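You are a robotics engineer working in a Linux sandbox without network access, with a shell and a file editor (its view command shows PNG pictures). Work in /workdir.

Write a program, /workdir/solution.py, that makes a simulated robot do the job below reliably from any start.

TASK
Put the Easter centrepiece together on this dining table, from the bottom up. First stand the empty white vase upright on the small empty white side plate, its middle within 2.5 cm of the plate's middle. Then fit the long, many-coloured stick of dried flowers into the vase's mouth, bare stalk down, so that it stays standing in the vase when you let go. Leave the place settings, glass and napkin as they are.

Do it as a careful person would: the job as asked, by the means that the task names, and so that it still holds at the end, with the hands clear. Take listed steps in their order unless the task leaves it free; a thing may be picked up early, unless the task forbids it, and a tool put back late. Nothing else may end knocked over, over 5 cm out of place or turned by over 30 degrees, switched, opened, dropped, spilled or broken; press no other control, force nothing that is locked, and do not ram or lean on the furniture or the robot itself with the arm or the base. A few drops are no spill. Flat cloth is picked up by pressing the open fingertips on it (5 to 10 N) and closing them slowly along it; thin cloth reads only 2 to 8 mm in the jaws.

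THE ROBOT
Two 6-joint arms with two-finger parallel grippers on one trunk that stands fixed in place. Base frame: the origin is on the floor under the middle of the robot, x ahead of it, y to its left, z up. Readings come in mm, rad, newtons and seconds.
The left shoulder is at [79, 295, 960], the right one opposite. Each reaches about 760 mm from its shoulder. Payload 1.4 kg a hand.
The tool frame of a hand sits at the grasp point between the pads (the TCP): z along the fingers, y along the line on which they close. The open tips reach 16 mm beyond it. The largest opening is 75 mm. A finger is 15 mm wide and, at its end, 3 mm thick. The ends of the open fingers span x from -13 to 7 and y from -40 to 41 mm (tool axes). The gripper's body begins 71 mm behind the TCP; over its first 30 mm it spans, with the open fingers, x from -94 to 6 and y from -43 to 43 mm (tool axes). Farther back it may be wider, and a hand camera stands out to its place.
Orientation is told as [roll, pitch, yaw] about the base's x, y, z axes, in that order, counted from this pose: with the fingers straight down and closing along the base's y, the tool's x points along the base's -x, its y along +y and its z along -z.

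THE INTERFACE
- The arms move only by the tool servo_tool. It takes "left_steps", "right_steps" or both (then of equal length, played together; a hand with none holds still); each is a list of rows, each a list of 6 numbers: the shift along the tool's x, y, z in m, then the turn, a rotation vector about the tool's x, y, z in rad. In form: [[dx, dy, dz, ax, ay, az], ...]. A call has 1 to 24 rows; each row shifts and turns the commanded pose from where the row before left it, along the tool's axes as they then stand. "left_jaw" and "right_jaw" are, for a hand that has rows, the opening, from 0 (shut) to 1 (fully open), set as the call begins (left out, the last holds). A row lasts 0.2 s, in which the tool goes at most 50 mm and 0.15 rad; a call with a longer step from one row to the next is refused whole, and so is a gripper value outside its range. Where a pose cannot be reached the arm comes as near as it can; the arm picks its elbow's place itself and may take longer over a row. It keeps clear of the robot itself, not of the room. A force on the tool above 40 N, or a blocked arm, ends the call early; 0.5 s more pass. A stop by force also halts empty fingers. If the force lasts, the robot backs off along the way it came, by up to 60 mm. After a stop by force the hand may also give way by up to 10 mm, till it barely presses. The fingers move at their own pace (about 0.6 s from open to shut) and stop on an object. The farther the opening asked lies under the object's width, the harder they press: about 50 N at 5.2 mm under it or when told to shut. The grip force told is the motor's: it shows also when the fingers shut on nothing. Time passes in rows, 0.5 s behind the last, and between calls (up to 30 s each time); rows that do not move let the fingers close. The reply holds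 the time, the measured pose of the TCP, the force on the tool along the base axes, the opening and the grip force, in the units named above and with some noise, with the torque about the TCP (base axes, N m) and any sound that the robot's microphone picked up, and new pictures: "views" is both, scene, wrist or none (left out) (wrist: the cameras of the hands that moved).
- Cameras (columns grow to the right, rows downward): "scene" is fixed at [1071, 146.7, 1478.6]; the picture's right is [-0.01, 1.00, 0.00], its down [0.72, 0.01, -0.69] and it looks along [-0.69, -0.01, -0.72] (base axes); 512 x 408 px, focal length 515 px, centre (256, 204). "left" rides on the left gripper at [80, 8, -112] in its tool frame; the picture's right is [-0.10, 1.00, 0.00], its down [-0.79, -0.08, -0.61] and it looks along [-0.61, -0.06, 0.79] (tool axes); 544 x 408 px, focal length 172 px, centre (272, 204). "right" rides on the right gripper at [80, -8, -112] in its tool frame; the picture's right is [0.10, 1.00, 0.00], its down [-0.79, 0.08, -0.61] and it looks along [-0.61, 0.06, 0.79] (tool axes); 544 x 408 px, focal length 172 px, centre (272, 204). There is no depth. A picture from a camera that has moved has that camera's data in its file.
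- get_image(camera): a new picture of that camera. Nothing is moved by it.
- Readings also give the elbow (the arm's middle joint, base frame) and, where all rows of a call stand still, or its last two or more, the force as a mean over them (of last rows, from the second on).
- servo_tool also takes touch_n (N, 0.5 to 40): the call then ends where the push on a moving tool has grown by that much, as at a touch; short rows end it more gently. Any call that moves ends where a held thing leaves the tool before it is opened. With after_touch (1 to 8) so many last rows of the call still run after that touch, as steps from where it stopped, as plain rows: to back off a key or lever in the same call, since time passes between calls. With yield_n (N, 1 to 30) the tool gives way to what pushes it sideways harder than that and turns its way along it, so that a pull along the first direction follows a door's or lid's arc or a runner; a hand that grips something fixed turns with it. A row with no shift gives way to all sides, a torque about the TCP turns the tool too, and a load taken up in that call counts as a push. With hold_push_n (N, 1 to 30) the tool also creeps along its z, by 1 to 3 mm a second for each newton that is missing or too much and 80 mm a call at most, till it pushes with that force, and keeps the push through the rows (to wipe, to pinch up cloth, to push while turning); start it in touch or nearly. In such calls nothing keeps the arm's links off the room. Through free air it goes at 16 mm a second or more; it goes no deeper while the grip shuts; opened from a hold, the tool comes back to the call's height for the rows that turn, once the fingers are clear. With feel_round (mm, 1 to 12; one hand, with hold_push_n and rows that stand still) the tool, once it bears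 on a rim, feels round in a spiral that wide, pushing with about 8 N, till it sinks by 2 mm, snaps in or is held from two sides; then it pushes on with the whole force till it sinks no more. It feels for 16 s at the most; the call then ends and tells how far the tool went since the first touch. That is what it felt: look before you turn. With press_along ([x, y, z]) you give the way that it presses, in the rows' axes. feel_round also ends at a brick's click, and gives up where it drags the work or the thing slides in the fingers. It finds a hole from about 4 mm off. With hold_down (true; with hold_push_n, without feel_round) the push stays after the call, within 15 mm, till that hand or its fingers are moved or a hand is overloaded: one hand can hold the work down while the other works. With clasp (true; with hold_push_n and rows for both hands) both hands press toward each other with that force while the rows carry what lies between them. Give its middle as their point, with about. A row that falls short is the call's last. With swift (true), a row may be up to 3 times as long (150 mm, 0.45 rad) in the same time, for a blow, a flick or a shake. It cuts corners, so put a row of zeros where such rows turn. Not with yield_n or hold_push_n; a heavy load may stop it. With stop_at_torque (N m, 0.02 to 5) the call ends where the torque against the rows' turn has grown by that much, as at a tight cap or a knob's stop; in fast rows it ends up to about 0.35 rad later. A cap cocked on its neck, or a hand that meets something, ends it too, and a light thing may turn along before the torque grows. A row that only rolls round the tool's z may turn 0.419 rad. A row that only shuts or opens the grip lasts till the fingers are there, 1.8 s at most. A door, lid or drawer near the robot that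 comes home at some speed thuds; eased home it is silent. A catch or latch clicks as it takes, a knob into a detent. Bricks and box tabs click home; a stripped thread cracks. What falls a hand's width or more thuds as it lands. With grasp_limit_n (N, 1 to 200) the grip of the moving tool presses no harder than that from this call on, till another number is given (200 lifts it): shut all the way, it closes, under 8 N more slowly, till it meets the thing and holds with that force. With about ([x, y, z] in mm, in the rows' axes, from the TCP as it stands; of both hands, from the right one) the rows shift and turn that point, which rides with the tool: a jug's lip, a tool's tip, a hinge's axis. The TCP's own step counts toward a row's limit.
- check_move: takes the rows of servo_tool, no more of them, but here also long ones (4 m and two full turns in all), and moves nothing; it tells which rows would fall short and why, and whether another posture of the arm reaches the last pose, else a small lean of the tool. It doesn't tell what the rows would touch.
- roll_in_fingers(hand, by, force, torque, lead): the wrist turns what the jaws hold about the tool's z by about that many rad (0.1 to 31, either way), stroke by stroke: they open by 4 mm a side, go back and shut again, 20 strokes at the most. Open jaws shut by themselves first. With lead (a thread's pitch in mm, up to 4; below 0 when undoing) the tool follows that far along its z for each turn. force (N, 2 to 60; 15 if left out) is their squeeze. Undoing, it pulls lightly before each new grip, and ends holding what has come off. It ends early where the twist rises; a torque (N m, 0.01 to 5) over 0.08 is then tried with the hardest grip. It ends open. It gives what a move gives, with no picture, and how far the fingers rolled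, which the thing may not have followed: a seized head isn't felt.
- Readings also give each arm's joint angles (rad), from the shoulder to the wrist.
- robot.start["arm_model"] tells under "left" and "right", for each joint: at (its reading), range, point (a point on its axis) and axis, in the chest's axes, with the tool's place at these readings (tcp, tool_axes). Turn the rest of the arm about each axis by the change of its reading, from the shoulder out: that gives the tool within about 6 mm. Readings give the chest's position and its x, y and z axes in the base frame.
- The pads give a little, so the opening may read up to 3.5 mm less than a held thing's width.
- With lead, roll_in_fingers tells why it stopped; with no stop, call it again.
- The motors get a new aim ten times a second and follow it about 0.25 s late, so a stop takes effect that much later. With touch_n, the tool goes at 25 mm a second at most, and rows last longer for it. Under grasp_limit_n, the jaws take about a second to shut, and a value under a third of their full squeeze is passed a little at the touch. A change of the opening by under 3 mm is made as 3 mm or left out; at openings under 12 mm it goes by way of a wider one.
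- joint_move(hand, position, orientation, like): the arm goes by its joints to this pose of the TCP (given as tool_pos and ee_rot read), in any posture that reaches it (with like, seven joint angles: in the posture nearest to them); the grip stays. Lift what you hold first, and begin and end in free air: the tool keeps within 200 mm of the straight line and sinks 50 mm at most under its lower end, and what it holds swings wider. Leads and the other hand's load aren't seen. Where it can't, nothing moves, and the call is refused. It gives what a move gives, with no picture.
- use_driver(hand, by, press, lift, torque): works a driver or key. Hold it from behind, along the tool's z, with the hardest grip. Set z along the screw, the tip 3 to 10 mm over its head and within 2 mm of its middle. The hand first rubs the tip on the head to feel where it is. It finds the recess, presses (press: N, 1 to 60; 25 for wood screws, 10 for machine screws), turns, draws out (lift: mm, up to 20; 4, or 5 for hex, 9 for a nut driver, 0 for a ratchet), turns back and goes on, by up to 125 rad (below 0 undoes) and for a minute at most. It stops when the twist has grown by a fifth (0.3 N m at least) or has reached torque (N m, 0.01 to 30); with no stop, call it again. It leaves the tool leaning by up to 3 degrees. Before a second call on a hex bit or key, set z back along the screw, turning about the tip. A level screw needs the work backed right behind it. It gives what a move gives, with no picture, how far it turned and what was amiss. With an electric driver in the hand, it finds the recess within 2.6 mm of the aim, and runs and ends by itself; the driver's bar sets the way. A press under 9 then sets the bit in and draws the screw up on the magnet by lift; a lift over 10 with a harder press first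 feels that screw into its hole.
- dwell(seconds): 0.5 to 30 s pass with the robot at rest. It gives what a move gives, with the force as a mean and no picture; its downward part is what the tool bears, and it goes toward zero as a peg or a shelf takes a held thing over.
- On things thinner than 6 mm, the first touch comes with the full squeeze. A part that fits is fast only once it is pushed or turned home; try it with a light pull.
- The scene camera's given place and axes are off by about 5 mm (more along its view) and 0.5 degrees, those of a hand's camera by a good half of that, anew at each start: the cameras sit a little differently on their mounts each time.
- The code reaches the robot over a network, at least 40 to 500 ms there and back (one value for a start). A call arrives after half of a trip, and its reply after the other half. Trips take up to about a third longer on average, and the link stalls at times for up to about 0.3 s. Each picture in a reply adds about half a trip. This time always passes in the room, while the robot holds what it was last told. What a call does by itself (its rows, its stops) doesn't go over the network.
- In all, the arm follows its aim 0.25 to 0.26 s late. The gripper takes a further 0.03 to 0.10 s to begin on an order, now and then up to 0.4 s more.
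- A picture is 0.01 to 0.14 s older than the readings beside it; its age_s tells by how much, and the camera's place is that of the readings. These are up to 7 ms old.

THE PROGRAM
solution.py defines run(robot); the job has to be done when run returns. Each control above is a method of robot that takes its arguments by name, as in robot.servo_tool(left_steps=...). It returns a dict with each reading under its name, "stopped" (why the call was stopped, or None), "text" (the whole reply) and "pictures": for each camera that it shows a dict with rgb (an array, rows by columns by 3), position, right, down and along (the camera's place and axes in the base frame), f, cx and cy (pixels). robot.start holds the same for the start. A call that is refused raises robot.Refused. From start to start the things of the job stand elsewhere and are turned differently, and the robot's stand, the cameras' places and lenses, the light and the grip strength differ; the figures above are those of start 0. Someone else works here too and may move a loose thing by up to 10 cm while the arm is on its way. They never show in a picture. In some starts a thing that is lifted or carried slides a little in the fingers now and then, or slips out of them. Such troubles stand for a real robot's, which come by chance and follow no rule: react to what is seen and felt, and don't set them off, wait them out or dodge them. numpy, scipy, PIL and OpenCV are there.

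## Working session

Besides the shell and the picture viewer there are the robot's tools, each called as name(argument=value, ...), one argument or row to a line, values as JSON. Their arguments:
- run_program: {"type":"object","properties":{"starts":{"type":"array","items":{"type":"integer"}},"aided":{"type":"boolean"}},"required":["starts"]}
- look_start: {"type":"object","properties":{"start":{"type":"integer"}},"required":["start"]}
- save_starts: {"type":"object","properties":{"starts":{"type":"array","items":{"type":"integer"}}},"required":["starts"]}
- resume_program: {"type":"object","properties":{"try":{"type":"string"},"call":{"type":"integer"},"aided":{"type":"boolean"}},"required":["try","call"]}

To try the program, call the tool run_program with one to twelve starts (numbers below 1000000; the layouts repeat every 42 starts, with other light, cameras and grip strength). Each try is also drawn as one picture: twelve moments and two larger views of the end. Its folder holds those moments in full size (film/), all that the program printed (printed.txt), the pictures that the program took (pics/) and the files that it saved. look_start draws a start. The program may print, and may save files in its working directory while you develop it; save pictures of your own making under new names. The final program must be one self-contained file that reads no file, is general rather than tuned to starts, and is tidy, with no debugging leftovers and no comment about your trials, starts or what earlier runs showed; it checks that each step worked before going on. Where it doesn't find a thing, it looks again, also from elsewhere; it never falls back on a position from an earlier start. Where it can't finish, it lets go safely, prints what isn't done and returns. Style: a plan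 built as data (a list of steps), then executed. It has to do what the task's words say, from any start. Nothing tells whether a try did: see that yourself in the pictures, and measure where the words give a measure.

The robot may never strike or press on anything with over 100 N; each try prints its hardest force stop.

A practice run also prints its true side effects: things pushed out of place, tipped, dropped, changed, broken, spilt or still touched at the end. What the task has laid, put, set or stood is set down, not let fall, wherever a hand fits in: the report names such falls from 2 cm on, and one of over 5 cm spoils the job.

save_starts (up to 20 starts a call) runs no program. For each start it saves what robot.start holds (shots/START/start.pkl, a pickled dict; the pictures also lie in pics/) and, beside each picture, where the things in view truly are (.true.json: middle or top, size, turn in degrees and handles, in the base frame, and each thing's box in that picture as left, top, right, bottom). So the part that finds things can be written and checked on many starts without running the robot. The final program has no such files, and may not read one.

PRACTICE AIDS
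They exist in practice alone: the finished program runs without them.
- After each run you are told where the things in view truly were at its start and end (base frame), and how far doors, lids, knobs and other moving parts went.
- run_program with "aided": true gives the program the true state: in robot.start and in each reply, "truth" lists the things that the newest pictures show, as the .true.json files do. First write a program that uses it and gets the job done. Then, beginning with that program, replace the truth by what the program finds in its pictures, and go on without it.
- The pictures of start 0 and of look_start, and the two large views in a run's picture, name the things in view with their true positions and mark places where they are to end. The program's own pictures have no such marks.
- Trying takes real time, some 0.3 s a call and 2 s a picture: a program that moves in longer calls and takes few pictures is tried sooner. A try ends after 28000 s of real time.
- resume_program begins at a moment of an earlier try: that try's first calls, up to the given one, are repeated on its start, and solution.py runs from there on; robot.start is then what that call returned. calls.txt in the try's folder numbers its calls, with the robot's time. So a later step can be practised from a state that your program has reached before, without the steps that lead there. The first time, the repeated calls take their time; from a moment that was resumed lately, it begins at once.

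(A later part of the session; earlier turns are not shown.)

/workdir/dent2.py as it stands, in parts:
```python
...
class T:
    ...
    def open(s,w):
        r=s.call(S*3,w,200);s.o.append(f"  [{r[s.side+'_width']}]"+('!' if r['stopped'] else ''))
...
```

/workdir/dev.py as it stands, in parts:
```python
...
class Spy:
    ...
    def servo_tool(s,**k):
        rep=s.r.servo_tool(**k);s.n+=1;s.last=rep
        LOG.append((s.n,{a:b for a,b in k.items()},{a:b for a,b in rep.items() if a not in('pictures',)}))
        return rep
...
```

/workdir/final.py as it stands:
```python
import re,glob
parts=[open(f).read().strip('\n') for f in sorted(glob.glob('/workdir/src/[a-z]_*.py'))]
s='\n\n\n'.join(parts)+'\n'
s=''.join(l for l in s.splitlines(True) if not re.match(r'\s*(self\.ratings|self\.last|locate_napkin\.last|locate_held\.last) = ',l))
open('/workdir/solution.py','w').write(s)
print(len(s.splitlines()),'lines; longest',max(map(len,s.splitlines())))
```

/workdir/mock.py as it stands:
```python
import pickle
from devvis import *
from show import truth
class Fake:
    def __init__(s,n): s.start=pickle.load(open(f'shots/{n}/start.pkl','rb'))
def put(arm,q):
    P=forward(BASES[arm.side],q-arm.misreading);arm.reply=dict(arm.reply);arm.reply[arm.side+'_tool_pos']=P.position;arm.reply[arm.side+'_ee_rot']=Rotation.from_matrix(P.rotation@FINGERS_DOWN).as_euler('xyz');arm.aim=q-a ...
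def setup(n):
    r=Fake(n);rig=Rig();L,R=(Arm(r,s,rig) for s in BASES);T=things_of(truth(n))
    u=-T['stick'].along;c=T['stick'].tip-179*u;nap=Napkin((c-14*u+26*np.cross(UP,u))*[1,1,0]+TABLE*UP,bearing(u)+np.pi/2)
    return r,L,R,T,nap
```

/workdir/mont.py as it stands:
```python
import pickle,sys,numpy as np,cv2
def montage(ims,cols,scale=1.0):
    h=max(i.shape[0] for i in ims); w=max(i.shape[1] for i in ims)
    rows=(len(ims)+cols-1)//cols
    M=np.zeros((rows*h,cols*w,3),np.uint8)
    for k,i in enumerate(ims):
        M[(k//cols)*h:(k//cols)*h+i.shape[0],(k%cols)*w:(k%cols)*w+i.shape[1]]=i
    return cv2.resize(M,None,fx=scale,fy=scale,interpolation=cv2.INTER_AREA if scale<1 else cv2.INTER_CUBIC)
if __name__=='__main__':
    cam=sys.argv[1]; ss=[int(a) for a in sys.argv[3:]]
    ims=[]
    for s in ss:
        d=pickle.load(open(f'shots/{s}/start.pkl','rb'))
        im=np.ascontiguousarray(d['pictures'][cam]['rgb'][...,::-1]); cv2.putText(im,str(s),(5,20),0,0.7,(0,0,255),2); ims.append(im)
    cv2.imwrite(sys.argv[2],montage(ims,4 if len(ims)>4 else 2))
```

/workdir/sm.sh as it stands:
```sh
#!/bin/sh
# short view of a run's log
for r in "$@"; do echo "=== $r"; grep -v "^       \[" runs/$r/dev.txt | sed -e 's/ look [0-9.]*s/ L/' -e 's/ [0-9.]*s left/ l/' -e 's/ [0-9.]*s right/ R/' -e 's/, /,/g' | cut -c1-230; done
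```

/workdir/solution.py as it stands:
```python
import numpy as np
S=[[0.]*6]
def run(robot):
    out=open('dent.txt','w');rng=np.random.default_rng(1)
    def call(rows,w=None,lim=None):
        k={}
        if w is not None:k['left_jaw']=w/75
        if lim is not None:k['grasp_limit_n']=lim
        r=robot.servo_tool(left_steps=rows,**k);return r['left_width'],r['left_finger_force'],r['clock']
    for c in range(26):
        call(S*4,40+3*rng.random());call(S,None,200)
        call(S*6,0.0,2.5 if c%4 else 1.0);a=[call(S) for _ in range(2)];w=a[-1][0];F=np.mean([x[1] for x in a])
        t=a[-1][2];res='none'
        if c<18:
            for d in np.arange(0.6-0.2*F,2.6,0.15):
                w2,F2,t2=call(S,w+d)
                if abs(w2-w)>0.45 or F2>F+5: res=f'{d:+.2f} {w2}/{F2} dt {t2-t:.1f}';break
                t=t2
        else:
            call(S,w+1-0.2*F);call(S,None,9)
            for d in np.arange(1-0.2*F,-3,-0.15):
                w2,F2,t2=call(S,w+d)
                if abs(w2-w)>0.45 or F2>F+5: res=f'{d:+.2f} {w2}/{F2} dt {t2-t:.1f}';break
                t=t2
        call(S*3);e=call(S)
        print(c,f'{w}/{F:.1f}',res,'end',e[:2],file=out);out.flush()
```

resume_program(
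  try="077_start200",
  call=41,
)

```text
start 200: the program crashed; ended at 743 s after 518 calls; force stops 0; side effects: easter palm broken; easter palm is still touched; picture: runs/078_start200/film.png
truly, at the start (base frame, mm): vase middle [684.0, 273.0, 820.0], turned 144.0 degrees; side plate middle [488.0, 7.0, 768.0], turned 135.0 degrees; dried flower palm middle [429.0, 82.0, 775.0], turned -135.0 degrees; soup spoon middle [206.0, 294.0, 766.0], turned -42.0 degrees; tall glass middle [352.0, 146.0, 828.0], turned 135.0 degrees; folded daffodil napkin middle [374.0, 115.0, 837.0], turned -133.0 degrees; soup plate middle [382.0, 393.0, 784.0], turned 126.0 degrees; boiled egg half middle [395.0, 380.0, 777.0], turned 39.0 degrees; glass charger plate middle [382.0, 396.0, 770.0], turned -154.0 degrees; sausage slice middle [386.0, 424.0, 773.0], turned 135.0 degrees; fork middle [490.0, 569.0, 766.0], turned -48.0 degrees
truly, at the end (base frame, mm): vase middle [490.0, 3.0, 824.0], turned 130.0 degrees; side plate middle [489.0, 6.0, 768.0], turned 135.0 degrees; dried flower palm middle [430.0, 69.0, 769.0], turned -139.0 degrees; folded daffodil napkin middle [372.0, 117.0, 837.0], turned -133.0 degrees; tall glass middle [352.0, 146.0, 828.0], turned 135.0 degrees; boiled egg half middle [395.0, 380.0, 777.0], turned 39.0 degrees; soup spoon middle [206.0, 294.0, 766.0], turned -42.0 degrees; soup plate middle [382.0, 393.0, 784.0], turned 126.0 degrees; glass charger plate middle [382.0, 396.0, 770.0], turned -154.0 degrees; sausage slice middle [386.0, 424.0, 773.0], turned 135.0 degrees; fork middle [682.0, -191.0, 766.0], turned 137.0 degrees; sausage slice middle [794.0, 14.0, 773.0], turned 135.0 degrees; glass charger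 plate middle [792.0, -14.0, 770.0], turned 118.0 degrees; soup plate middle [793.0, -14.0, 784.0], turned -70.0 degrees; boiled egg half middle [806.0, -29.0, 777.0], turned 43.0 degrees; fork middle [490.0, 569.0, 766.0], turned -48.0 degrees
Traceback (most recent call last):
  File "solution.py", line 20, in run
    call(S,w+1-0.2*F);call(S,None,9)
    ~~~~^^^^^^^^^^^^^
  File "solution.py", line 9, in call
    r=robot.servo_tool(left_steps=rows,**k);return r['left_width'],r['left_finger_force'],r['clock']
Refused: -0.08973333333333335 is not a number from 0 to 1
```

resume_program(
  try="077_start204",
  call=64,
)

```text
start 204: the program crashed; ended at 467 s after 291 calls; force stops 0; side effects: easter palm broken; picture: runs/079_start204/film.png
truly, at the start (base frame, mm): vase middle [723.0, 175.0, 820.0], turned -137.0 degrees; side plate middle [559.0, -64.0, 768.0], turned 135.0 degrees; dried flower palm middle [500.0, 12.0, 775.0], turned -135.0 degrees; vase top [723.0, 175.0, 766.0], turned -137.0 degrees; soup spoon middle [277.0, 223.0, 766.0], turned -42.0 degrees; tall glass middle [423.0, 76.0, 828.0], turned 135.0 degrees; folded daffodil napkin middle [444.0, 45.0, 837.0], turned -133.0 degrees; soup plate middle [452.0, 322.0, 784.0], turned 126.0 degrees; boiled egg half middle [466.0, 309.0, 777.0], turned 39.0 degrees; glass charger plate middle [453.0, 325.0, 770.0], turned -154.0 degrees; sausage slice middle [457.0, 353.0, 773.0], turned 135.0 degrees
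truly, at the end (base frame, mm): vase middle [560.0, -65.0, 824.0], turned -155.0 degrees; side plate middle [559.0, -64.0, 768.0], turned 135.0 degrees; dried flower palm middle [666.0, 143.0, 766.0], turned -138.0 degrees; vase top [560.0, -65.0, 770.0], turned -155.0 degrees; folded daffodil napkin middle [444.0, 45.0, 837.0], turned -133.0 degrees; tall glass middle [423.0, 76.0, 828.0], turned 135.0 degrees; boiled egg half middle [466.0, 309.0, 777.0], turned 39.0 degrees; soup plate middle [452.0, 322.0, 784.0], turned 126.0 degrees; glass charger plate middle [453.0, 325.0, 770.0], turned -154.0 degrees; sausage slice middle [457.0, 353.0, 773.0], turned 135.0 degrees; sausage slice middle [865.0, -57.0, 773.0], turned 135.0 degrees; glass charger plate middle [863.0, -85.0, 770.0], turned 118.0 degrees; soup plate middle [864.0, -84.0, 784.0], turned -70.0 degrees; soup spoon middle [277.0, 223.0, 766.0], turned -42.0 degrees; fork middle [561.0, 498.0, 766.0], turned -48.0 degrees; boiled egg half middle [877.0, -100.0, 777.0], turned 43.0 degrees
Traceback (most recent call last):
  File "solution.py", line 16, in run
    w2,F2,t2=call(S,w+d)
             ~~~~^^^^^^^
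  File "solution.py", line 9, in call
    r=robot.servo_tool(left_steps=rows,**k);return r['left_width'],r['left_finger_force'],r['clock']
Refused: -0.029066666666666664 is not a number from 0 to 1
```

```bash
cd /workdir && cp solution.py band.py; python3 final.py; cat runs/078_start200/dent.txt runs/079_start204/dent.txt
```

```text
1583 lines; longest 126
0 27.4/1.4 +2.12 26.7/1.9 dt 1.6 end (30.0, 0.5)
1 24.9/4.2 +2.00 27.4/1.9 dt 1.5 end (27.4, 2.0)
2 25.3/3.2 +2.36 27.2/0.1 dt 1.9 end (27.2, 0.0)
3 22.0/4.2 +2.01 24.4/1.5 dt 1.6 end (24.4, 0.9)
4 23.8/1.6 +2.22 25.5/0.0 dt 1.7 end (25.6, 0.7)
5 23.8/1.7 +2.06 26.7/0.1 dt 1.0 end (26.7, 0.4)
6 21.8/4.4 +1.97 24.2/1.3 dt 1.6 end (24.2, 1.1)
7 23.5/1.8 +2.04 26.5/0.0 dt 1.6 end (26.5, 0.0)
8 23.7/1.5 +2.24 24.4/1.4 dt 1.0 end (24.4, 1.5)
9 22.1/4.3 +1.98 23.2/2.1 dt 1.5 end (24.4, 1.0)
10 21.6/5.0 +1.84 21.1/3.9 dt 1.7 end (23.7, 0.1)
11 21.6/2.5 +1.91 21.1/2.9 dt 1.6 end (23.5, 0.4)
12 20.9/2.1 +2.57 23.9/0.0 dt 1.0 end (23.9, 0.6)
13 21.1/1.8 +2.20 23.8/0.1 dt 1.0 end (23.8, 0.0)
14 19.7/3.8 +2.08 21.8/1.8 dt 1.6 end (21.8, 1.4)
15 19.9/3.8 +2.10 17.9/27.3 dt 1.6 end (22.1, 1.1)
16 27.3/1.2 +2.16 29.4/0.1 dt 1.7 end (29.5, 0.2)
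17 23.5/3.7 +2.11 25.9/1.4 dt 1.6 end (26.0, 1.8)
18 26.5/1.4 -0.64 25.8/2.2 dt 1.7 end (25.9, 3.0)
19 26.6/2.0 -0.75 27.2/6.2 dt 1.6 end (26.3, 2.4)
20 27.6/1.1 -0.57 26.7/0.1 dt 1.6 end (26.7, 0.4)
21 21.8/6.5 -2.10 19.2/1.2 dt 1.6 end (19.0, 1.5)
22 21.0/2.6 -0.87 20.4/3.1 dt 1.5 end (20.4, 3.1)
23 18.2/1.9 -0.73 17.4/0.0 dt 1.5 end (17.4, 0.0)
0 30.0/1.1 +1.73 32.0/0.1 dt 1.8 end (32.0, 0.1)
1 24.6/6.5 +1.99 27.3/5.2 dt 1.3 end (26.9, 0.0)
2 23.0/1.8 +2.04 25.7/0.1 dt 1.5 end (25.0, 0.2)
3 21.4/2.4 +1.93 20.7/2.4 dt 1.4 end (23.0, 0.0)
4 20.7/2.0 +2.01 23.0/0.1 dt 1.3 end (23.0, 0.0)
5 20.7/2.0 +1.55 23.0/0.0 dt 1.9 end (23.0, 0.0)
6 18.3/5.4 +2.21 20.7/1.6 dt 1.3 end (20.7, 0.5)
7 17.2/6.6 +1.98 19.5/0.1 dt 1.3 end (19.5, 0.0)
8 14.4/1.4 +2.28 17.2/0.0 dt 0.8 end (17.2, 0.0)
9 13.7/3.0 +2.41 16.8/0.1 dt 0.8 end (16.8, 0.1)
10 12.5/6.2 -0.18 10.5/52.2 dt 1.3 end (10.5, 51.9)
11 13.7/2.5 +2.34 16.0/0.4 dt 1.3 end (16.0, 0.4)
12 25.0/0.4 +2.32 27.7/0.1 dt 1.6 end (27.7, 0.0)
13 0.8/0.1 +1.49 2.0/0.1 dt 0.9 end (2.0, 0.0)
```

```bash
cd /workdir && cat > solution.py <<'EOF'
import numpy as np
S=[[0.]*6]
def run(robot):
    out=open('dent.txt','w');rng=np.random.default_rng(2)
    def call(rows,w=None,lim=None):
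        k={}
        if w is not None:k['left_jaw']=max(w,0)/75
        if lim is not None:k['grasp_limit_n']=lim
        r=robot.servo_tool(left_steps=rows,**k);return r['left_width'],r['left_finger_force'],r['clock']
    for d,n in ((0.15,24),(0.45,16),(0.7,12),(0.9,8),(1.1,6)):
        o=[]
        for c in range(n):
            call(S*4,40+3*rng.random());call(S,None,200)
            call(S*6,0.0,2.5);w,F,t=call(S)
            w2,F2,t2=call(S,w+d);e=call(S)
            jolt=abs(w2-w)>0.35 or F2>F+3 or abs(e[0]-w)>0.35 or t2-t>1.35
            o.append(f'{w}/{F}'+(f'>>{w2}/{F2},{e[0]}/{e[1]},dt{t2-t:.1f}' if jolt else ''))
            if w<14: break
        print(d,*o,file=out);out.flush()
        if w<14: break
EOF
```

```text
(no output)
```

resume_program(
  try="077_start200",
  call=41,
)

```text
start 200: the program ran to its end; ended at 485 s after 246 calls; force stops 0; side effects: easter palm broken; easter palm is still touched; picture: runs/080_start200/film.png
truly, at the start (base frame, mm): vase middle [684.0, 273.0, 820.0], turned 144.0 degrees; side plate middle [488.0, 7.0, 768.0], turned 135.0 degrees; dried flower palm middle [429.0, 82.0, 775.0], turned -135.0 degrees; soup spoon middle [206.0, 294.0, 766.0], turned -42.0 degrees; tall glass middle [352.0, 146.0, 828.0], turned 135.0 degrees; folded daffodil napkin middle [374.0, 115.0, 837.0], turned -133.0 degrees; soup plate middle [382.0, 393.0, 784.0], turned 126.0 degrees; boiled egg half middle [395.0, 380.0, 777.0], turned 39.0 degrees; glass charger plate middle [382.0, 396.0, 770.0], turned -154.0 degrees; sausage slice middle [386.0, 424.0, 773.0], turned 135.0 degrees; fork middle [490.0, 569.0, 766.0], turned -48.0 degrees
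truly, at the end (base frame, mm): vase middle [489.0, 3.0, 824.0], turned 130.0 degrees; side plate middle [488.0, 6.0, 768.0], turned 136.0 degrees; dried flower palm middle [430.0, 71.0, 771.0], turned -143.0 degrees; folded daffodil napkin middle [374.0, 116.0, 837.0], turned -133.0 degrees; tall glass middle [352.0, 146.0, 828.0], turned 135.0 degrees; soup spoon middle [206.0, 294.0, 766.0], turned -42.0 degrees; soup plate middle [382.0, 393.0, 784.0], turned 126.0 degrees; glass charger plate middle [382.0, 396.0, 770.0], turned -154.0 degrees; fork middle [682.0, -191.0, 766.0], turned 137.0 degrees; sausage slice middle [794.0, 14.0, 773.0], turned 135.0 degrees; glass charger plate middle [792.0, -14.0, 770.0], turned 118.0 degrees; soup plate middle [793.0, -14.0, 784.0], turned -70.0 degrees; boiled egg half middle [806.0, -29.0, 777.0], turned 43.0 degrees; fork middle [490.0, 569.0, 766.0], turned -48.0 degrees
```

resume_program(
  try="077_start204",
  call=64,
)

```text
start 204: the program ran to its end; ended at 602 s after 324 calls; force stops 0; side effects: easter palm broken; easter palm is still touched; picture: runs/081_start204/film.png
truly, at the start (base frame, mm): vase middle [723.0, 175.0, 820.0], turned -137.0 degrees; side plate middle [559.0, -64.0, 768.0], turned 135.0 degrees; dried flower palm middle [500.0, 12.0, 775.0], turned -135.0 degrees; vase top [723.0, 175.0, 766.0], turned -137.0 degrees; soup spoon middle [277.0, 223.0, 766.0], turned -42.0 degrees; tall glass middle [423.0, 76.0, 828.0], turned 135.0 degrees; folded daffodil napkin middle [444.0, 45.0, 837.0], turned -133.0 degrees; soup plate middle [452.0, 322.0, 784.0], turned 126.0 degrees; boiled egg half middle [466.0, 309.0, 777.0], turned 39.0 degrees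; glass charger plate middle [453.0, 325.0, 770.0], turned -154.0 degrees; sausage slice middle [457.0, 353.0, 773.0], turned 135.0 degrees
truly, at the end (base frame, mm): vase middle [560.0, -65.0, 824.0], turned -155.0 degrees; side plate middle [559.0, -64.0, 768.0], turned 135.0 degrees; dried flower palm middle [650.0, 164.0, 778.0], turned -135.0 degrees; vase top [560.0, -65.0, 770.0], turned -155.0 degrees; folded daffodil napkin middle [444.0, 45.0, 837.0], turned -133.0 degrees; tall glass middle [423.0, 76.0, 828.0], turned 135.0 degrees; boiled egg half middle [466.0, 309.0, 777.0], turned 39.0 degrees; soup plate middle [452.0, 322.0, 784.0], turned 126.0 degrees; glass charger plate middle [453.0, 325.0, 770.0], turned -154.0 degrees; sausage slice middle [457.0, 353.0, 773.0], turned 135.0 degrees; sausage slice middle [865.0, -57.0, 773.0], turned 135.0 degrees; glass charger plate middle [863.0, -85.0, 770.0], turned 118.0 degrees; soup plate middle [864.0, -84.0, 784.0], turned -70.0 degrees; soup spoon middle [277.0, 223.0, 766.0], turned -42.0 degrees; fork middle [561.0, 498.0, 766.0], turned -48.0 degrees; boiled egg half middle [877.0, -100.0, 777.0], turned 43.0 degrees
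```

```bash
cd /workdir && cp solution.py band2.py; python3 final.py; cat runs/080_start200/dent.txt runs/081_start204/dent.txt
```

```text
1583 lines; longest 126
0.15 25.8/2.6 25.5/3.2 24.4/5.3>>25.9/3.6,25.9/2.3,dt1.5 24.9/4.0 24.2/6.2 23.7/5.7>>26.9/1.8,23.9/1.8,dt1.7 21.8/3.3 24.9/2.9 25.9/3.1 29.3/1.5 26.7/1.7 28.3/1.8 25.1/2.2 26.9/2.8 28.1/1.7 27.9/1.8 25.1/5.8 27.6/1.8 25.1/5.9 26.0/3.8 28.6/0.9 26.2/2.6 24.6/6.2>>28.1/2.3,28.0/1.6,dt2.0 27.6/2.0
0.45 27.9/1.9 24.9/5.4>>28.4/2.5,28.1/1.6,dt1.7 26.0/3.2 27.4/1.5 27.9/1.1 26.0/3.9 25.9/2.9 23.2/5.4>>27.0/4.2,26.6/2.0,dt1.6 24.8/3.9 25.1/3.1 27.3/1.6 26.9/2.2 23.2/6.2>>26.2/11.9,24.4/4.9,dt1.7 26.6/1.2 27.0/1.8 23.7/3.3>>27.3/2.7,23.9/0.1,dt1.6
0.7 0.0/24.9
0.15 26.9/3.3>>29.2/4.9,28.5/1.9,dt1.4 26.9/3.0 26.9/2.8 28.5/1.5 24.6/5.4>>26.9/11.3,25.4/3.4,dt1.6 21.1/5.5>>24.6/2.4,21.4/5.2,dt1.4 22.2/3.7 21.8/4.8 22.6/3.4 21.4/4.8 22.2/4.0 22.2/4.6 23.8/1.7 24.2/1.5 23.4/2.0 23.8/1.5 21.4/4.9 23.8/1.3 23.4/1.9 22.2/3.7 23.4/2.1 23.8/1.6 21.8/4.0 20.7/6.9>>22.2/7.5,21.4/4.3,dt1.6
0.45 23.0/2.5 21.8/4.1 19.5/6.2>>23.0/2.3,19.1/7.5,dt1.4 21.8/2.0 19.1/6.1>>22.6/2.1,19.5/5.6,dt1.3 19.9/5.5 19.9/4.9 21.8/1.9 21.4/1.8 19.1/6.1>>21.4/4.7,21.1/2.8,dt1.4 21.4/2.2 20.3/3.6 20.3/3.5 21.4/1.3 20.3/3.5 19.5/5.4
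0.7 20.3/3.9 21.4/2.0 19.5/5.8>>21.4/13.0,20.3/0.1,dt1.6 16.4/4.8 17.6/2.3 17.2/2.9 17.6/2.1 17.2/2.5 16.4/4.9 16.4/4.5 15.6/5.9 17.2/2.7
0.9 15.6/6.1>>19.1/1.8,12.5/24.3,dt1.4 13.3/6.1>>14.4/6.6,14.0/3.5,dt1.4
```

```bash
cd /workdir && cat > solution.py <<'EOF'
import numpy as np
S=[[0.]*6]
V=[(0.7,1,1),(0.15,1,1),(-0.5,1,0),(0.7,3,0),(0.7,1,2),(0.15,3,0)]
def run(robot):
    out=open('dent.txt','w');rng=np.random.default_rng(3)
    def call(rows,w=None,lim=None):
        k={}
        if w is not None:k['left_jaw']=max(w,0)/75
        if lim is not None:k['grasp_limit_n']=lim
        r=robot.servo_tool(left_steps=rows,**k);return r['left_width'],r['left_finger_force'],r['clock']
    O={v:[] for v in V};i=0
    for c in range(150):
        call(S*3,37+3*rng.random())
        w,F,t=call(S*6,0.0,2.5)
        if w<14: break
        if F<4.8: continue
        d,waits,lim=v=V[i%len(V)];i+=1
        for _ in range(waits): w,F,t=call(S)
        w2,F2,t2=call(S,w+d,[None,F+1,200][lim]);e=call(S)
        jolt=abs(w2-w)>0.35 or F2>F+3 or abs(e[0]-w)>0.35 or t2-t>1.3
        O[v].append(f'{w}/{F}'+(f'>>{w2}/{F2},{e[0]}/{e[1]},dt{t2-t:.1f}' if jolt else ''))
    for v in V: print(v,*O[v],file=out)
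    out.flush()
EOF
```

```text
(no output)
```

resume_program(
  try="077_start200",
  call=41,
)

```text
start 200: the program ran to its end; ended at 276 s after 87 calls; force stops 0; side effects: easter palm broken; easter palm is still touched; picture: runs/082_start200/film.png
truly, at the start (base frame, mm): vase middle [684.0, 273.0, 820.0], turned 144.0 degrees; side plate middle [488.0, 7.0, 768.0], turned 135.0 degrees; dried flower palm middle [429.0, 82.0, 775.0], turned -135.0 degrees; soup spoon middle [206.0, 294.0, 766.0], turned -42.0 degrees; tall glass middle [352.0, 146.0, 828.0], turned 135.0 degrees; folded daffodil napkin middle [374.0, 115.0, 837.0], turned -133.0 degrees; soup plate middle [382.0, 393.0, 784.0], turned 126.0 degrees; boiled egg half middle [395.0, 380.0, 777.0], turned 39.0 degrees; glass charger plate middle [382.0, 396.0, 770.0], turned -154.0 degrees; sausage slice middle [386.0, 424.0, 773.0], turned 135.0 degrees; fork middle [490.0, 569.0, 766.0], turned -48.0 degrees
truly, at the end (base frame, mm): vase middle [490.0, 3.0, 824.0], turned 130.0 degrees; side plate middle [489.0, 5.0, 768.0], turned 136.0 degrees; dried flower palm middle [434.0, 74.0, 770.0], turned -142.0 degrees; folded daffodil napkin middle [374.0, 115.0, 837.0], turned -133.0 degrees; tall glass middle [352.0, 146.0, 828.0], turned 135.0 degrees; soup spoon middle [206.0, 294.0, 766.0], turned -42.0 degrees; soup plate middle [382.0, 393.0, 784.0], turned 126.0 degrees; glass charger plate middle [382.0, 396.0, 770.0], turned -154.0 degrees; fork middle [682.0, -191.0, 766.0], turned 137.0 degrees; sausage slice middle [794.0, 14.0, 773.0], turned 135.0 degrees; glass charger plate middle [792.0, -14.0, 770.0], turned 118.0 degrees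; soup plate middle [793.0, -14.0, 784.0], turned -70.0 degrees; boiled egg half middle [806.0, -29.0, 777.0], turned 43.0 degrees; fork middle [490.0, 569.0, 766.0], turned -48.0 degrees
```

resume_program(
  try="077_start204",
  call=64,
)

```text
start 204: the program ran to its end; ended at 383 s after 131 calls; force stops 0; side effects: easter palm broken; easter palm is still touched; picture: runs/083_start204/film.png
truly, at the start (base frame, mm): vase middle [723.0, 175.0, 820.0], turned -137.0 degrees; side plate middle [559.0, -64.0, 768.0], turned 135.0 degrees; dried flower palm middle [500.0, 12.0, 775.0], turned -135.0 degrees; vase top [723.0, 175.0, 766.0], turned -137.0 degrees; soup spoon middle [277.0, 223.0, 766.0], turned -42.0 degrees; tall glass middle [423.0, 76.0, 828.0], turned 135.0 degrees; folded daffodil napkin middle [444.0, 45.0, 837.0], turned -133.0 degrees; soup plate middle [452.0, 322.0, 784.0], turned 126.0 degrees; boiled egg half middle [466.0, 309.0, 777.0], turned 39.0 degrees; glass charger plate middle [453.0, 325.0, 770.0], turned -154.0 degrees; sausage slice middle [457.0, 353.0, 773.0], turned 135.0 degrees
truly, at the end (base frame, mm): vase middle [560.0, -65.0, 824.0], turned -155.0 degrees; side plate middle [559.0, -64.0, 768.0], turned 135.0 degrees; dried flower palm middle [647.0, 162.0, 775.0], turned -135.0 degrees; vase top [560.0, -65.0, 770.0], turned -155.0 degrees; folded daffodil napkin middle [444.0, 45.0, 837.0], turned -133.0 degrees; tall glass middle [423.0, 76.0, 828.0], turned 135.0 degrees; boiled egg half middle [466.0, 309.0, 777.0], turned 39.0 degrees; soup plate middle [452.0, 322.0, 784.0], turned 126.0 degrees; glass charger plate middle [453.0, 325.0, 770.0], turned -154.0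 degrees; sausage slice middle [457.0, 353.0, 773.0], turned 135.0 degrees; sausage slice middle [865.0, -57.0, 773.0], turned 135.0 degrees; glass charger plate middle [863.0, -85.0, 770.0], turned 118.0 degrees; soup plate middle [864.0, -84.0, 784.0], turned -70.0 degrees; soup spoon middle [277.0, 223.0, 766.0], turned -42.0 degrees; fork middle [561.0, 498.0, 766.0], turned -48.0 degrees; boiled egg half middle [877.0, -100.0, 777.0], turned 43.0 degrees
```

```bash
cd /workdir && cp solution.py band3.py; python3 final.py; cat runs/082_start200/dent.txt runs/083_start204/dent.txt
```

```text
1583 lines; longest 126
(0.7, 1, 1) 24.1/5.7>>24.6/4.8,24.6/4.2,dt1.5 23.9/6.1>>26.6/8.4,24.5/0.3,dt1.7
(0.15, 1, 1) 23.7/5.6>>27.0/9.3,23.8/1.8,dt1.6 20.6/5.4
(-0.5, 1, 0) 24.6/5.3 16.9/5.5
(0.7, 3, 0) 23.9/5.9>>27.4/2.4,27.3/2.1,dt1.8
(0.7, 1, 2) 24.6/5.7
(0.15, 3, 0) 24.5/5.6
(0.7, 1, 1) 25.4/5.8 21.4/6.6>>23.0/3.8,22.6/3.2,dt1.6 16.4/5.7>>19.1/8.0,16.8/0.1,dt1.4
(0.15, 1, 1) 25.0/5.9 21.1/6.1>>24.2/11.8,21.1/2.2,dt1.3
(-0.5, 1, 0) 24.2/6.2 16.8/5.4
(0.7, 3, 0) 23.0/5.3 16.8/6.0
(0.7, 1, 2) 22.2/6.0 16.4/6.1>>16.8/6.1,16.8/5.5,dt1.3
(0.15, 3, 0) 21.8/6.8>>25.4/1.8,22.2/4.9,dt1.3 16.8/4.9
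```

```bash
cd /workdir && cat > solution.py <<'EOF'
import numpy as np
S=[[0.]*6]
def run(robot):
    out=open('dent.txt','w');rng=np.random.default_rng(4)
    def call(rows,w=None,lim=None):
        k={}
        if w is not None:k['left_jaw']=max(w,0)/75
        if lim is not None:k['grasp_limit_n']=lim
        r=robot.servo_tool(left_steps=rows,**k);return r['left_width'],r['left_finger_force'],r['clock']
    o=[]
    for c in range(50):
        call(S*3,45+3*rng.random())
        a=call(S*6,0.0,2.5);w,F,t=call(S)
        if w<14: break
        w2,F2,t2=call(S,w+0.7-0.33*F);e=call(S*2)
        jolt=abs(w2-w)>0.35 or F2>F+3 or abs(e[0]-w)>0.35
        f=call(S*3,None,F+3) if c%3==2 else e
        o.append((f'({a[0]}/{a[1]})' if abs(a[0]-w)>0.4 else '')+f'{w}/{F}'+(f'>>{w2}/{F2},{e[0]}/{e[1]}' if jolt else '')+('T' if t2-t>1.3 else '')+(f'L>{f[0]}/{f[1]}' if abs(f[0]-e[0])>0.35 else ''))
    print(*o,file=out)
    out.flush()
EOF
```

```text
(no output)
```

resume_program(
  try="077_start200",
  call=41,
)

```text
start 200: the program ran to its end; ended at 552 s after 266 calls; force stops 0; side effects: easter palm broken; easter palm is still touched; picture: runs/084_start200/film.png
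truly, at the start (base frame, mm): vase middle [684.0, 273.0, 820.0], turned 144.0 degrees; side plate middle [488.0, 7.0, 768.0], turned 135.0 degrees; dried flower palm middle [429.0, 82.0, 775.0], turned -135.0 degrees; soup spoon middle [206.0, 294.0, 766.0], turned -42.0 degrees; tall glass middle [352.0, 146.0, 828.0], turned 135.0 degrees; folded daffodil napkin middle [374.0, 115.0, 837.0], turned -133.0 degrees; soup plate middle [382.0, 393.0, 784.0], turned 126.0 degrees; boiled egg half middle [395.0, 380.0, 777.0], turned 39.0 degrees; glass charger plate middle [382.0, 396.0, 770.0], turned -154.0 degrees; sausage slice middle [386.0, 424.0, 773.0], turned 135.0 degrees; fork middle [490.0, 569.0, 766.0], turned -48.0 degrees
truly, at the end (base frame, mm): vase middle [489.0, 5.0, 824.0], turned 129.0 degrees; side plate middle [488.0, 7.0, 768.0], turned 135.0 degrees; dried flower palm middle [423.0, 75.0, 772.0], turned -134.0 degrees; folded daffodil napkin middle [373.0, 116.0, 837.0], turned -133.0 degrees; tall glass middle [352.0, 146.0, 828.0], turned 135.0 degrees; soup spoon middle [206.0, 294.0, 766.0], turned -42.0 degrees; soup plate middle [382.0, 393.0, 784.0], turned 126.0 degrees; glass charger plate middle [382.0, 396.0, 770.0], turned -154.0 degrees; fork middle [682.0, -191.0, 766.0], turned 137.0 degrees; sausage slice middle [794.0, 14.0, 773.0], turned 135.0 degrees; glass charger plate middle [792.0, -14.0, 770.0], turned 118.0 degrees; soup plate middle [793.0, -14.0, 784.0], turned -70.0 degrees; boiled egg half middle [806.0, -29.0, 777.0], turned 43.0 degrees; fork middle [490.0, 569.0, 766.0], turned -48.0 degrees
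```

resume_program(
  try="077_start204",
  call=64,
)

```text
start 204: the program ran to its end; ended at 546 s after 259 calls; force stops 0; side effects: easter palm broken; easter palm is still touched; picture: runs/085_start204/film.png
truly, at the start (base frame, mm): vase middle [723.0, 175.0, 820.0], turned -137.0 degrees; side plate middle [559.0, -64.0, 768.0], turned 135.0 degrees; dried flower palm middle [500.0, 12.0, 775.0], turned -135.0 degrees; vase top [723.0, 175.0, 766.0], turned -137.0 degrees; soup spoon middle [277.0, 223.0, 766.0], turned -42.0 degrees; tall glass middle [423.0, 76.0, 828.0], turned 135.0 degrees; folded daffodil napkin middle [444.0, 45.0, 837.0], turned -133.0 degrees; soup plate middle [452.0, 322.0, 784.0], turned 126.0 degrees; boiled egg half middle [466.0, 309.0, 777.0], turned 39.0 degrees; glass charger plate middle [453.0, 325.0, 770.0], turned -154.0 degrees; sausage slice middle [457.0, 353.0, 773.0], turned 135.0 degrees
truly, at the end (base frame, mm): vase middle [560.0, -65.0, 824.0], turned -155.0 degrees; side plate middle [559.0, -64.0, 768.0], turned 135.0 degrees; dried flower palm middle [647.0, 163.0, 775.0], turned -135.0 degrees; vase top [560.0, -65.0, 770.0], turned -155.0 degrees; folded daffodil napkin middle [444.0, 45.0, 837.0], turned -133.0 degrees; tall glass middle [423.0, 76.0, 828.0], turned 135.0 degrees; boiled egg half middle [466.0, 309.0, 777.0], turned 39.0 degrees; soup plate middle [452.0, 322.0, 784.0], turned 126.0 degrees; glass charger plate middle [453.0, 325.0, 770.0], turned -154.0 degrees; sausage slice middle [457.0, 353.0, 773.0], turned 135.0 degrees; sausage slice middle [865.0, -57.0, 773.0], turned 135.0 degrees; glass charger plate middle [863.0, -85.0, 770.0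], turned 118.0 degrees; soup plate middle [864.0, -84.0, 784.0], turned -70.0 degrees; soup spoon middle [277.0, 223.0, 766.0], turned -42.0 degrees; fork middle [561.0, 498.0, 766.0], turned -48.0 degrees; boiled egg half middle [877.0, -100.0, 777.0], turned 43.0 degrees
```

```bash
cd /workdir && cp solution.py band4.py; python3 final.py; cat runs/084_start200/dent.txt runs/085_start204/dent.txt
```

```text
1583 lines; longest 126
27.4/1.1 24.4/5.3 24.4/5.0 (21.0/4.3)21.7/5.3 22.5/3.8 24.8/1.6 24.2/1.8 24.5/2.0 23.1/2.9 23.0/4.0 24.4/2.2 22.3/5.7 21.0/6.1 (29.5/2.4)23.2/3.4 22.0/4.0 27.4/2.7 25.5/1.8 (26.0/1.5)21.3/5.9 25.8/1.8 (25.3/0.6)21.6/12.6>>19.5/5.7,19.5/6.1T (26.5/3.4)19.9/7.2 (23.4/1.6)20.3/0.7>>25.9/2.3,25.9/2.1T 19.6/5.0 22.3/5.6 24.5/4.9 25.2/3.4 25.1/3.6 24.5/5.1 26.0/2.6 24.9/3.3 26.7/1.4 26.0/2.0 26.7/1.7>>28.1/5.8,27.2/1.8T 26.7/2.4 24.6/4.2 27.2/1.9 24.9/4.2 26.6/1.5 26.5/2.2 24.6/4.6 25.3/3.1 27.0/2.0 24.9/4.1 24.4/4.8 25.1/4.4 26.6/1.6>>28.0/5.7,27.0/1.8T 24.9/4.3 27.2/1.7 24.4/5.4 25.1/3.7
26.5/3.9 25.0/6.2 26.5/2.9 28.1/1.7 25.7/4.2 26.9/3.0 26.5/3.9 26.5/2.7 26.5/3.8 24.2/5.6 23.8/5.7 25.0/2.9 25.0/3.5 24.2/5.6 24.2/4.5 24.6/3.8 (21.8/1.2)19.5/17.3>>19.9/6.0,19.9/7.0T 20.3/5.2 20.7/3.9 19.9/5.8 18.7/6.4 21.1/2.0 19.9/4.0 21.1/2.4 19.1/5.6 19.5/4.3 19.5/5.3 21.1/2.3 19.1/5.1 (21.8/1.8)21.4/1.7 19.5/4.9 19.5/5.3 21.1/2.0 19.5/4.8 (18.7/6.8)19.1/5.5 21.1/1.9 19.1/5.2 21.1/3.3 19.5/4.8 21.8/1.4 19.5/4.2 21.1/2.9 (17.9/17.5)18.7/6.1 19.5/4.2 19.1/5.1 18.3/6.5 17.9/6.4 18.3/6.3L>16.8/0.1
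```

```bash
cd /workdir && cat lk.py | head -50; cat replay.py | head -40; ./sm.sh 077_start208 | sed -n '/#41 /,/#100/p' | cut -c1-200 | head -32
```

```text
import sys,glob,pickle,re
from mock import *
from mont import montage
np.set_printoptions(precision=2,suppress=True,linewidth=190)
def looks(run): return pickle.load(open(glob.glob('runs/'+run+'*')[0]+'/looks.pkl','rb'))
def reply_of(L):
    r=dict(L['reply']);r['pictures']={c:{k:(cv2.imdecode(v,1) if k=='rgb' else v) for k,v in sh.items()} for c,sh in L['shots'].items()};return r
class Frozen:
    Refused=KeyError
    def __init__(s,r): s.start=s.last=r
    def servo_tool(s,**k): return s.start
def job_at(L):
    job=Job(Frozen(reply_of(L)));job.rig.errors=L['errors'].copy();job.rig.covariance=L['cov'].copy();job.things=dict(L['things']);job.seen=set(L['seen'])
    job.holding,job.held,job.calibrated=L['holding'],L['held'],set(L['calibrated']);job.arm=job.arms.get(L['side']);return job
def tru(L,name):
    l=[t for t in L['reply'].get('truth',[]) if t['name']==name and 'centre' in t];return l[0] if l else None
def pictures(job,extra={},k=1):
    ims=[]
    for v in job.views:
        im=bgr(job.robot.start['pictures'][v.camera],k)
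        draw(im,v,**{n:t for n,t in job.things.items() if n!=job.holding},k=k)
        if job.holding: draw(im,v,**{job.holding:carried(job.arm.pose,job.held)},col=(255,0,0),k=k)
        if extra: draw(im,v,**extra,col=(0,255,0),k=k)
        ims.append(im)
    return ims
if __name__=='__main__':
    ims=[]
    for a in sys.argv[1:]:
        run,n=a.split(':');L=[l for l in looks(run) if l['n']==int(n)][0];job=job_at(L);job.look();print(a,job.ratings,tru(L,'vase'))
        ims+=pictures(job)
    cv2.imwrite('v/c.png',montage(ims,3,1.0))
"""re-run the unchanged program on a run's logged replies to get looks.pkl"""
import sys,glob,os,pickle,json,cv2,re
sys.path.insert(0,'/workdir')
run=os.path.abspath(glob.glob('runs/'+sys.argv[1]+'*')[0]);n=int(re.search(r'start(\d+)',run)[1]);stop=int(sys.argv[2])
start=pickle.load(open(f'shots/{n}/start.pkl','rb'))
LOG0=pickle.load(open(run+'/log.pkl','rb'));ids=sorted(f[-13:-10] for f in glob.glob(run+'/pics/*_scene.png'))[1:]
os.makedirs('/tmp/rp',exist_ok=True);os.chdir('/tmp/rp')
import dev
class End(BaseException): pass
class R:
    Refused=KeyError
    def __init__(s): s.start=start;s.k=0
    def servo_tool(s,**k):
        if s.k>=min(stop,len(LOG0)): raise End
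        _,k0,r=LOG0[s.k];s.k+=1;r=dict(r)
        assert k0.get('views')==k.get('views'),s.k
        if k.get('views'):
            i=ids.pop(0);r['pictures']={}
            for c in start['pictures']:
                j=json.load(open(f'{run}/pics/{i}_{c}.json'));j['rgb']=cv2.imread(f'{run}/pics/{i}_{c}.png')[...,::-1].copy();r['pictures'][c]=j
        return r
try: dev.run(R())
except End: pass
os.system(f'cp looks.pkl {run}/')
#41 t=104 close_on l tcp [524,44,782] miss [0,-2,0] q [-0.31,1.25,0.79,0.96,-0.47,1.06] w 23.4 g 5.2 F [-7.2,1.3,0.9]
   SETBACK stopped in row 9 (left hand): the held thing left the tool; the commanded pose is now the measured one
#51 t=119 back_out l tcp [552,91,891] miss [-1,1,2] q [-0.25,1.11,0.58,1.24,-0.33,1.02] w 51.7 g 0.1 F [-10.2,1.9,-2.5]
#52 t=119 L plate 0.69 [556,-62,768] err [-3,2,0] | stick 0.71 [532,39,776] err [-3,2,0] | vase 0.70 [558,-64,824] err [-3,2,0] tilt 0/0 
#54 t=128 L plate 0.72 [556,-62,768] err [-3,2,0] | stick 0.72 [531,40,776] err [-4,3,0] | vase 0.82 [557,-64,824] err [-4,2,0] tilt 1/0 
#54 t=128 survey [466,29] 139 0.41 [0.25] [444.0,45.0,837.0] [[419,273,923],[430,-298,926]]
#57 t=141 L plate 0.73 [556,-62,768] err [-3,2,0] | stick 0.42 [531,42,776] err [-4,5,0] | vase 0.83 [558,-61,825] err [-3,5,1] tilt 1/0 
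#59 t=146 L plate 0.72 [556,-62,768] err [-3,2,0] | stick 0.56 [531,44,776] err [-4,7,0] | vase 0.84 [557,-63,825] err [-4,3,1] tilt 1/0 
   SETBACK the pose is out of reach
#64 t=155 back_out R tcp [546,53,859] miss [3,-2,-4] q [0.63,1.25,0.3,1.08,0.05,0.1] w 48.1 g 0.2 F [0.8,0.7,-2.9]
#65 t=156 L plate 0.71 [557,-62,768] err [-2,2,0] | stick 0.60 [532,42,776] err [-3,5,0] | vase 0.83 [558,-62,825] err [-3,4,1] tilt 1/0 
#68 t=168 L plate 0.73 [556,-61,768] err [-3,3,0] | stick 0.34 [531,40,776] err [-4,3,0] | vase 0.79 [558,-63,824] err [-3,3,0] tilt 0/0 
#68 t=168 survey [466,29] 139 0.41 [0.25] [444.0,45.0,837.0] [[418,277,925],[347,-229,925]]
#70 t=179 L plate 0.72 [556,-61,768] err [-3,3,0] | stick 0.64 [532,41,776] err [-3,4,0] | vase 0.74 [558,-63,824] err [-3,3,0] tilt 1/0 
#72 t=184 L plate 0.69 [556,-61,768] err [-3,3,0] | stick 0.74 [532,42,776] err [-3,5,0] | vase 0.79 [558,-62,825] err [-3,4,1] tilt 1/0 
#76 t=192 straddle l tcp [570,78,783] miss [1,1,0] q [-0.47,1.06,1.07,0.65,0.43,1.18] w 47.5 g 0.0 F [2.8,-2.4,0.0]
       hold [-107,0,71] [0.87,0.0,-0.5] tilt 32
#78 t=196 close_on l tcp [569,79,781] miss [0,1,-2] q [-0.47,1.07,1.07,0.65,0.42,1.17] w 22.5 g 4.0 F [-4.6,2.6,0.9]
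#85 t=205 release l tcp [592,98,789] miss [1,2,3] q [-0.46,1.06,1.08,0.56,0.54,1.13] w 48.2 g 0.0 F [0.0,-0.7,0.3]
#88 t=208 L plate 0.69 [556,-60,768] err [-3,4,0] | stick 0.43 [547,65,776] err [-4,2,4] | vase 0.81 [558,-62,825] err [-3,4,1] tilt 1/0 
#90 t=217 L plate 0.73 [556,-61,768] err [-3,3,0] | stick 0.39 [548,67,776] err [-3,4,4] | vase 0.77 [558,-62,824] err [-3,4,0] tilt 1/0 
#90 t=217 survey [466,29] 139 0.41 [0.25] [438.0,50.0,837.0] [[412,268,936],[346,-229,925]]
   SETBACK the stick lies where no hand can take it
#93 t=223 back_out l tcp [406,282,1029] miss [0,2,-1] q [0.19,0.25,1.45,1.28,-0.36,0.75] w 75.1 g 0.2 F [-1.1,-1.0,-1.8]
#94 t=224 L plate 0.72 [556,-60,768] err [-3,4,0] | stick 0.51 [548,67,776] err [-3,4,4] | vase 0.77 [558,-62,825] err [-3,4,1] tilt 1/0 
#94 t=224 survey [466,29] 139 0.41 [0.25] [438.0,50.0,837.0] [[406,280,1028],[346,-229,924]]
   SETBACK the stick lies where no hand can take it
#95 t=228 back_out l tcp [406,280,1028] miss [0,2,-1] q [0.19,0.25,1.45,1.29,-0.36,0.75] w 75.1 g 0.1 F [-0.3,-1.4,-2.0]
#96 t=229 L plate 0.73 [556,-60,768] err [-3,4,0] | stick 0.52 [549,66,776] err [-2,3,4] | vase 0.76 [558,-62,825] err [-3,4,1] tilt 1/0 
#96 t=229 survey [466,29] 139 0.41 [0.25] [438.0,50.0,837.0] [[406,279,1028],[346,-228,924]]
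   SETBACK the stick lies where no hand can take it
#97 t=233 back_out l tcp [406,279,1028] miss [0,2,-1] q [0.19,0.25,1.45,1.29,-0.36,0.75] w 75.1 g 0.0 F [-0.8,-1.1,-1.6]
```

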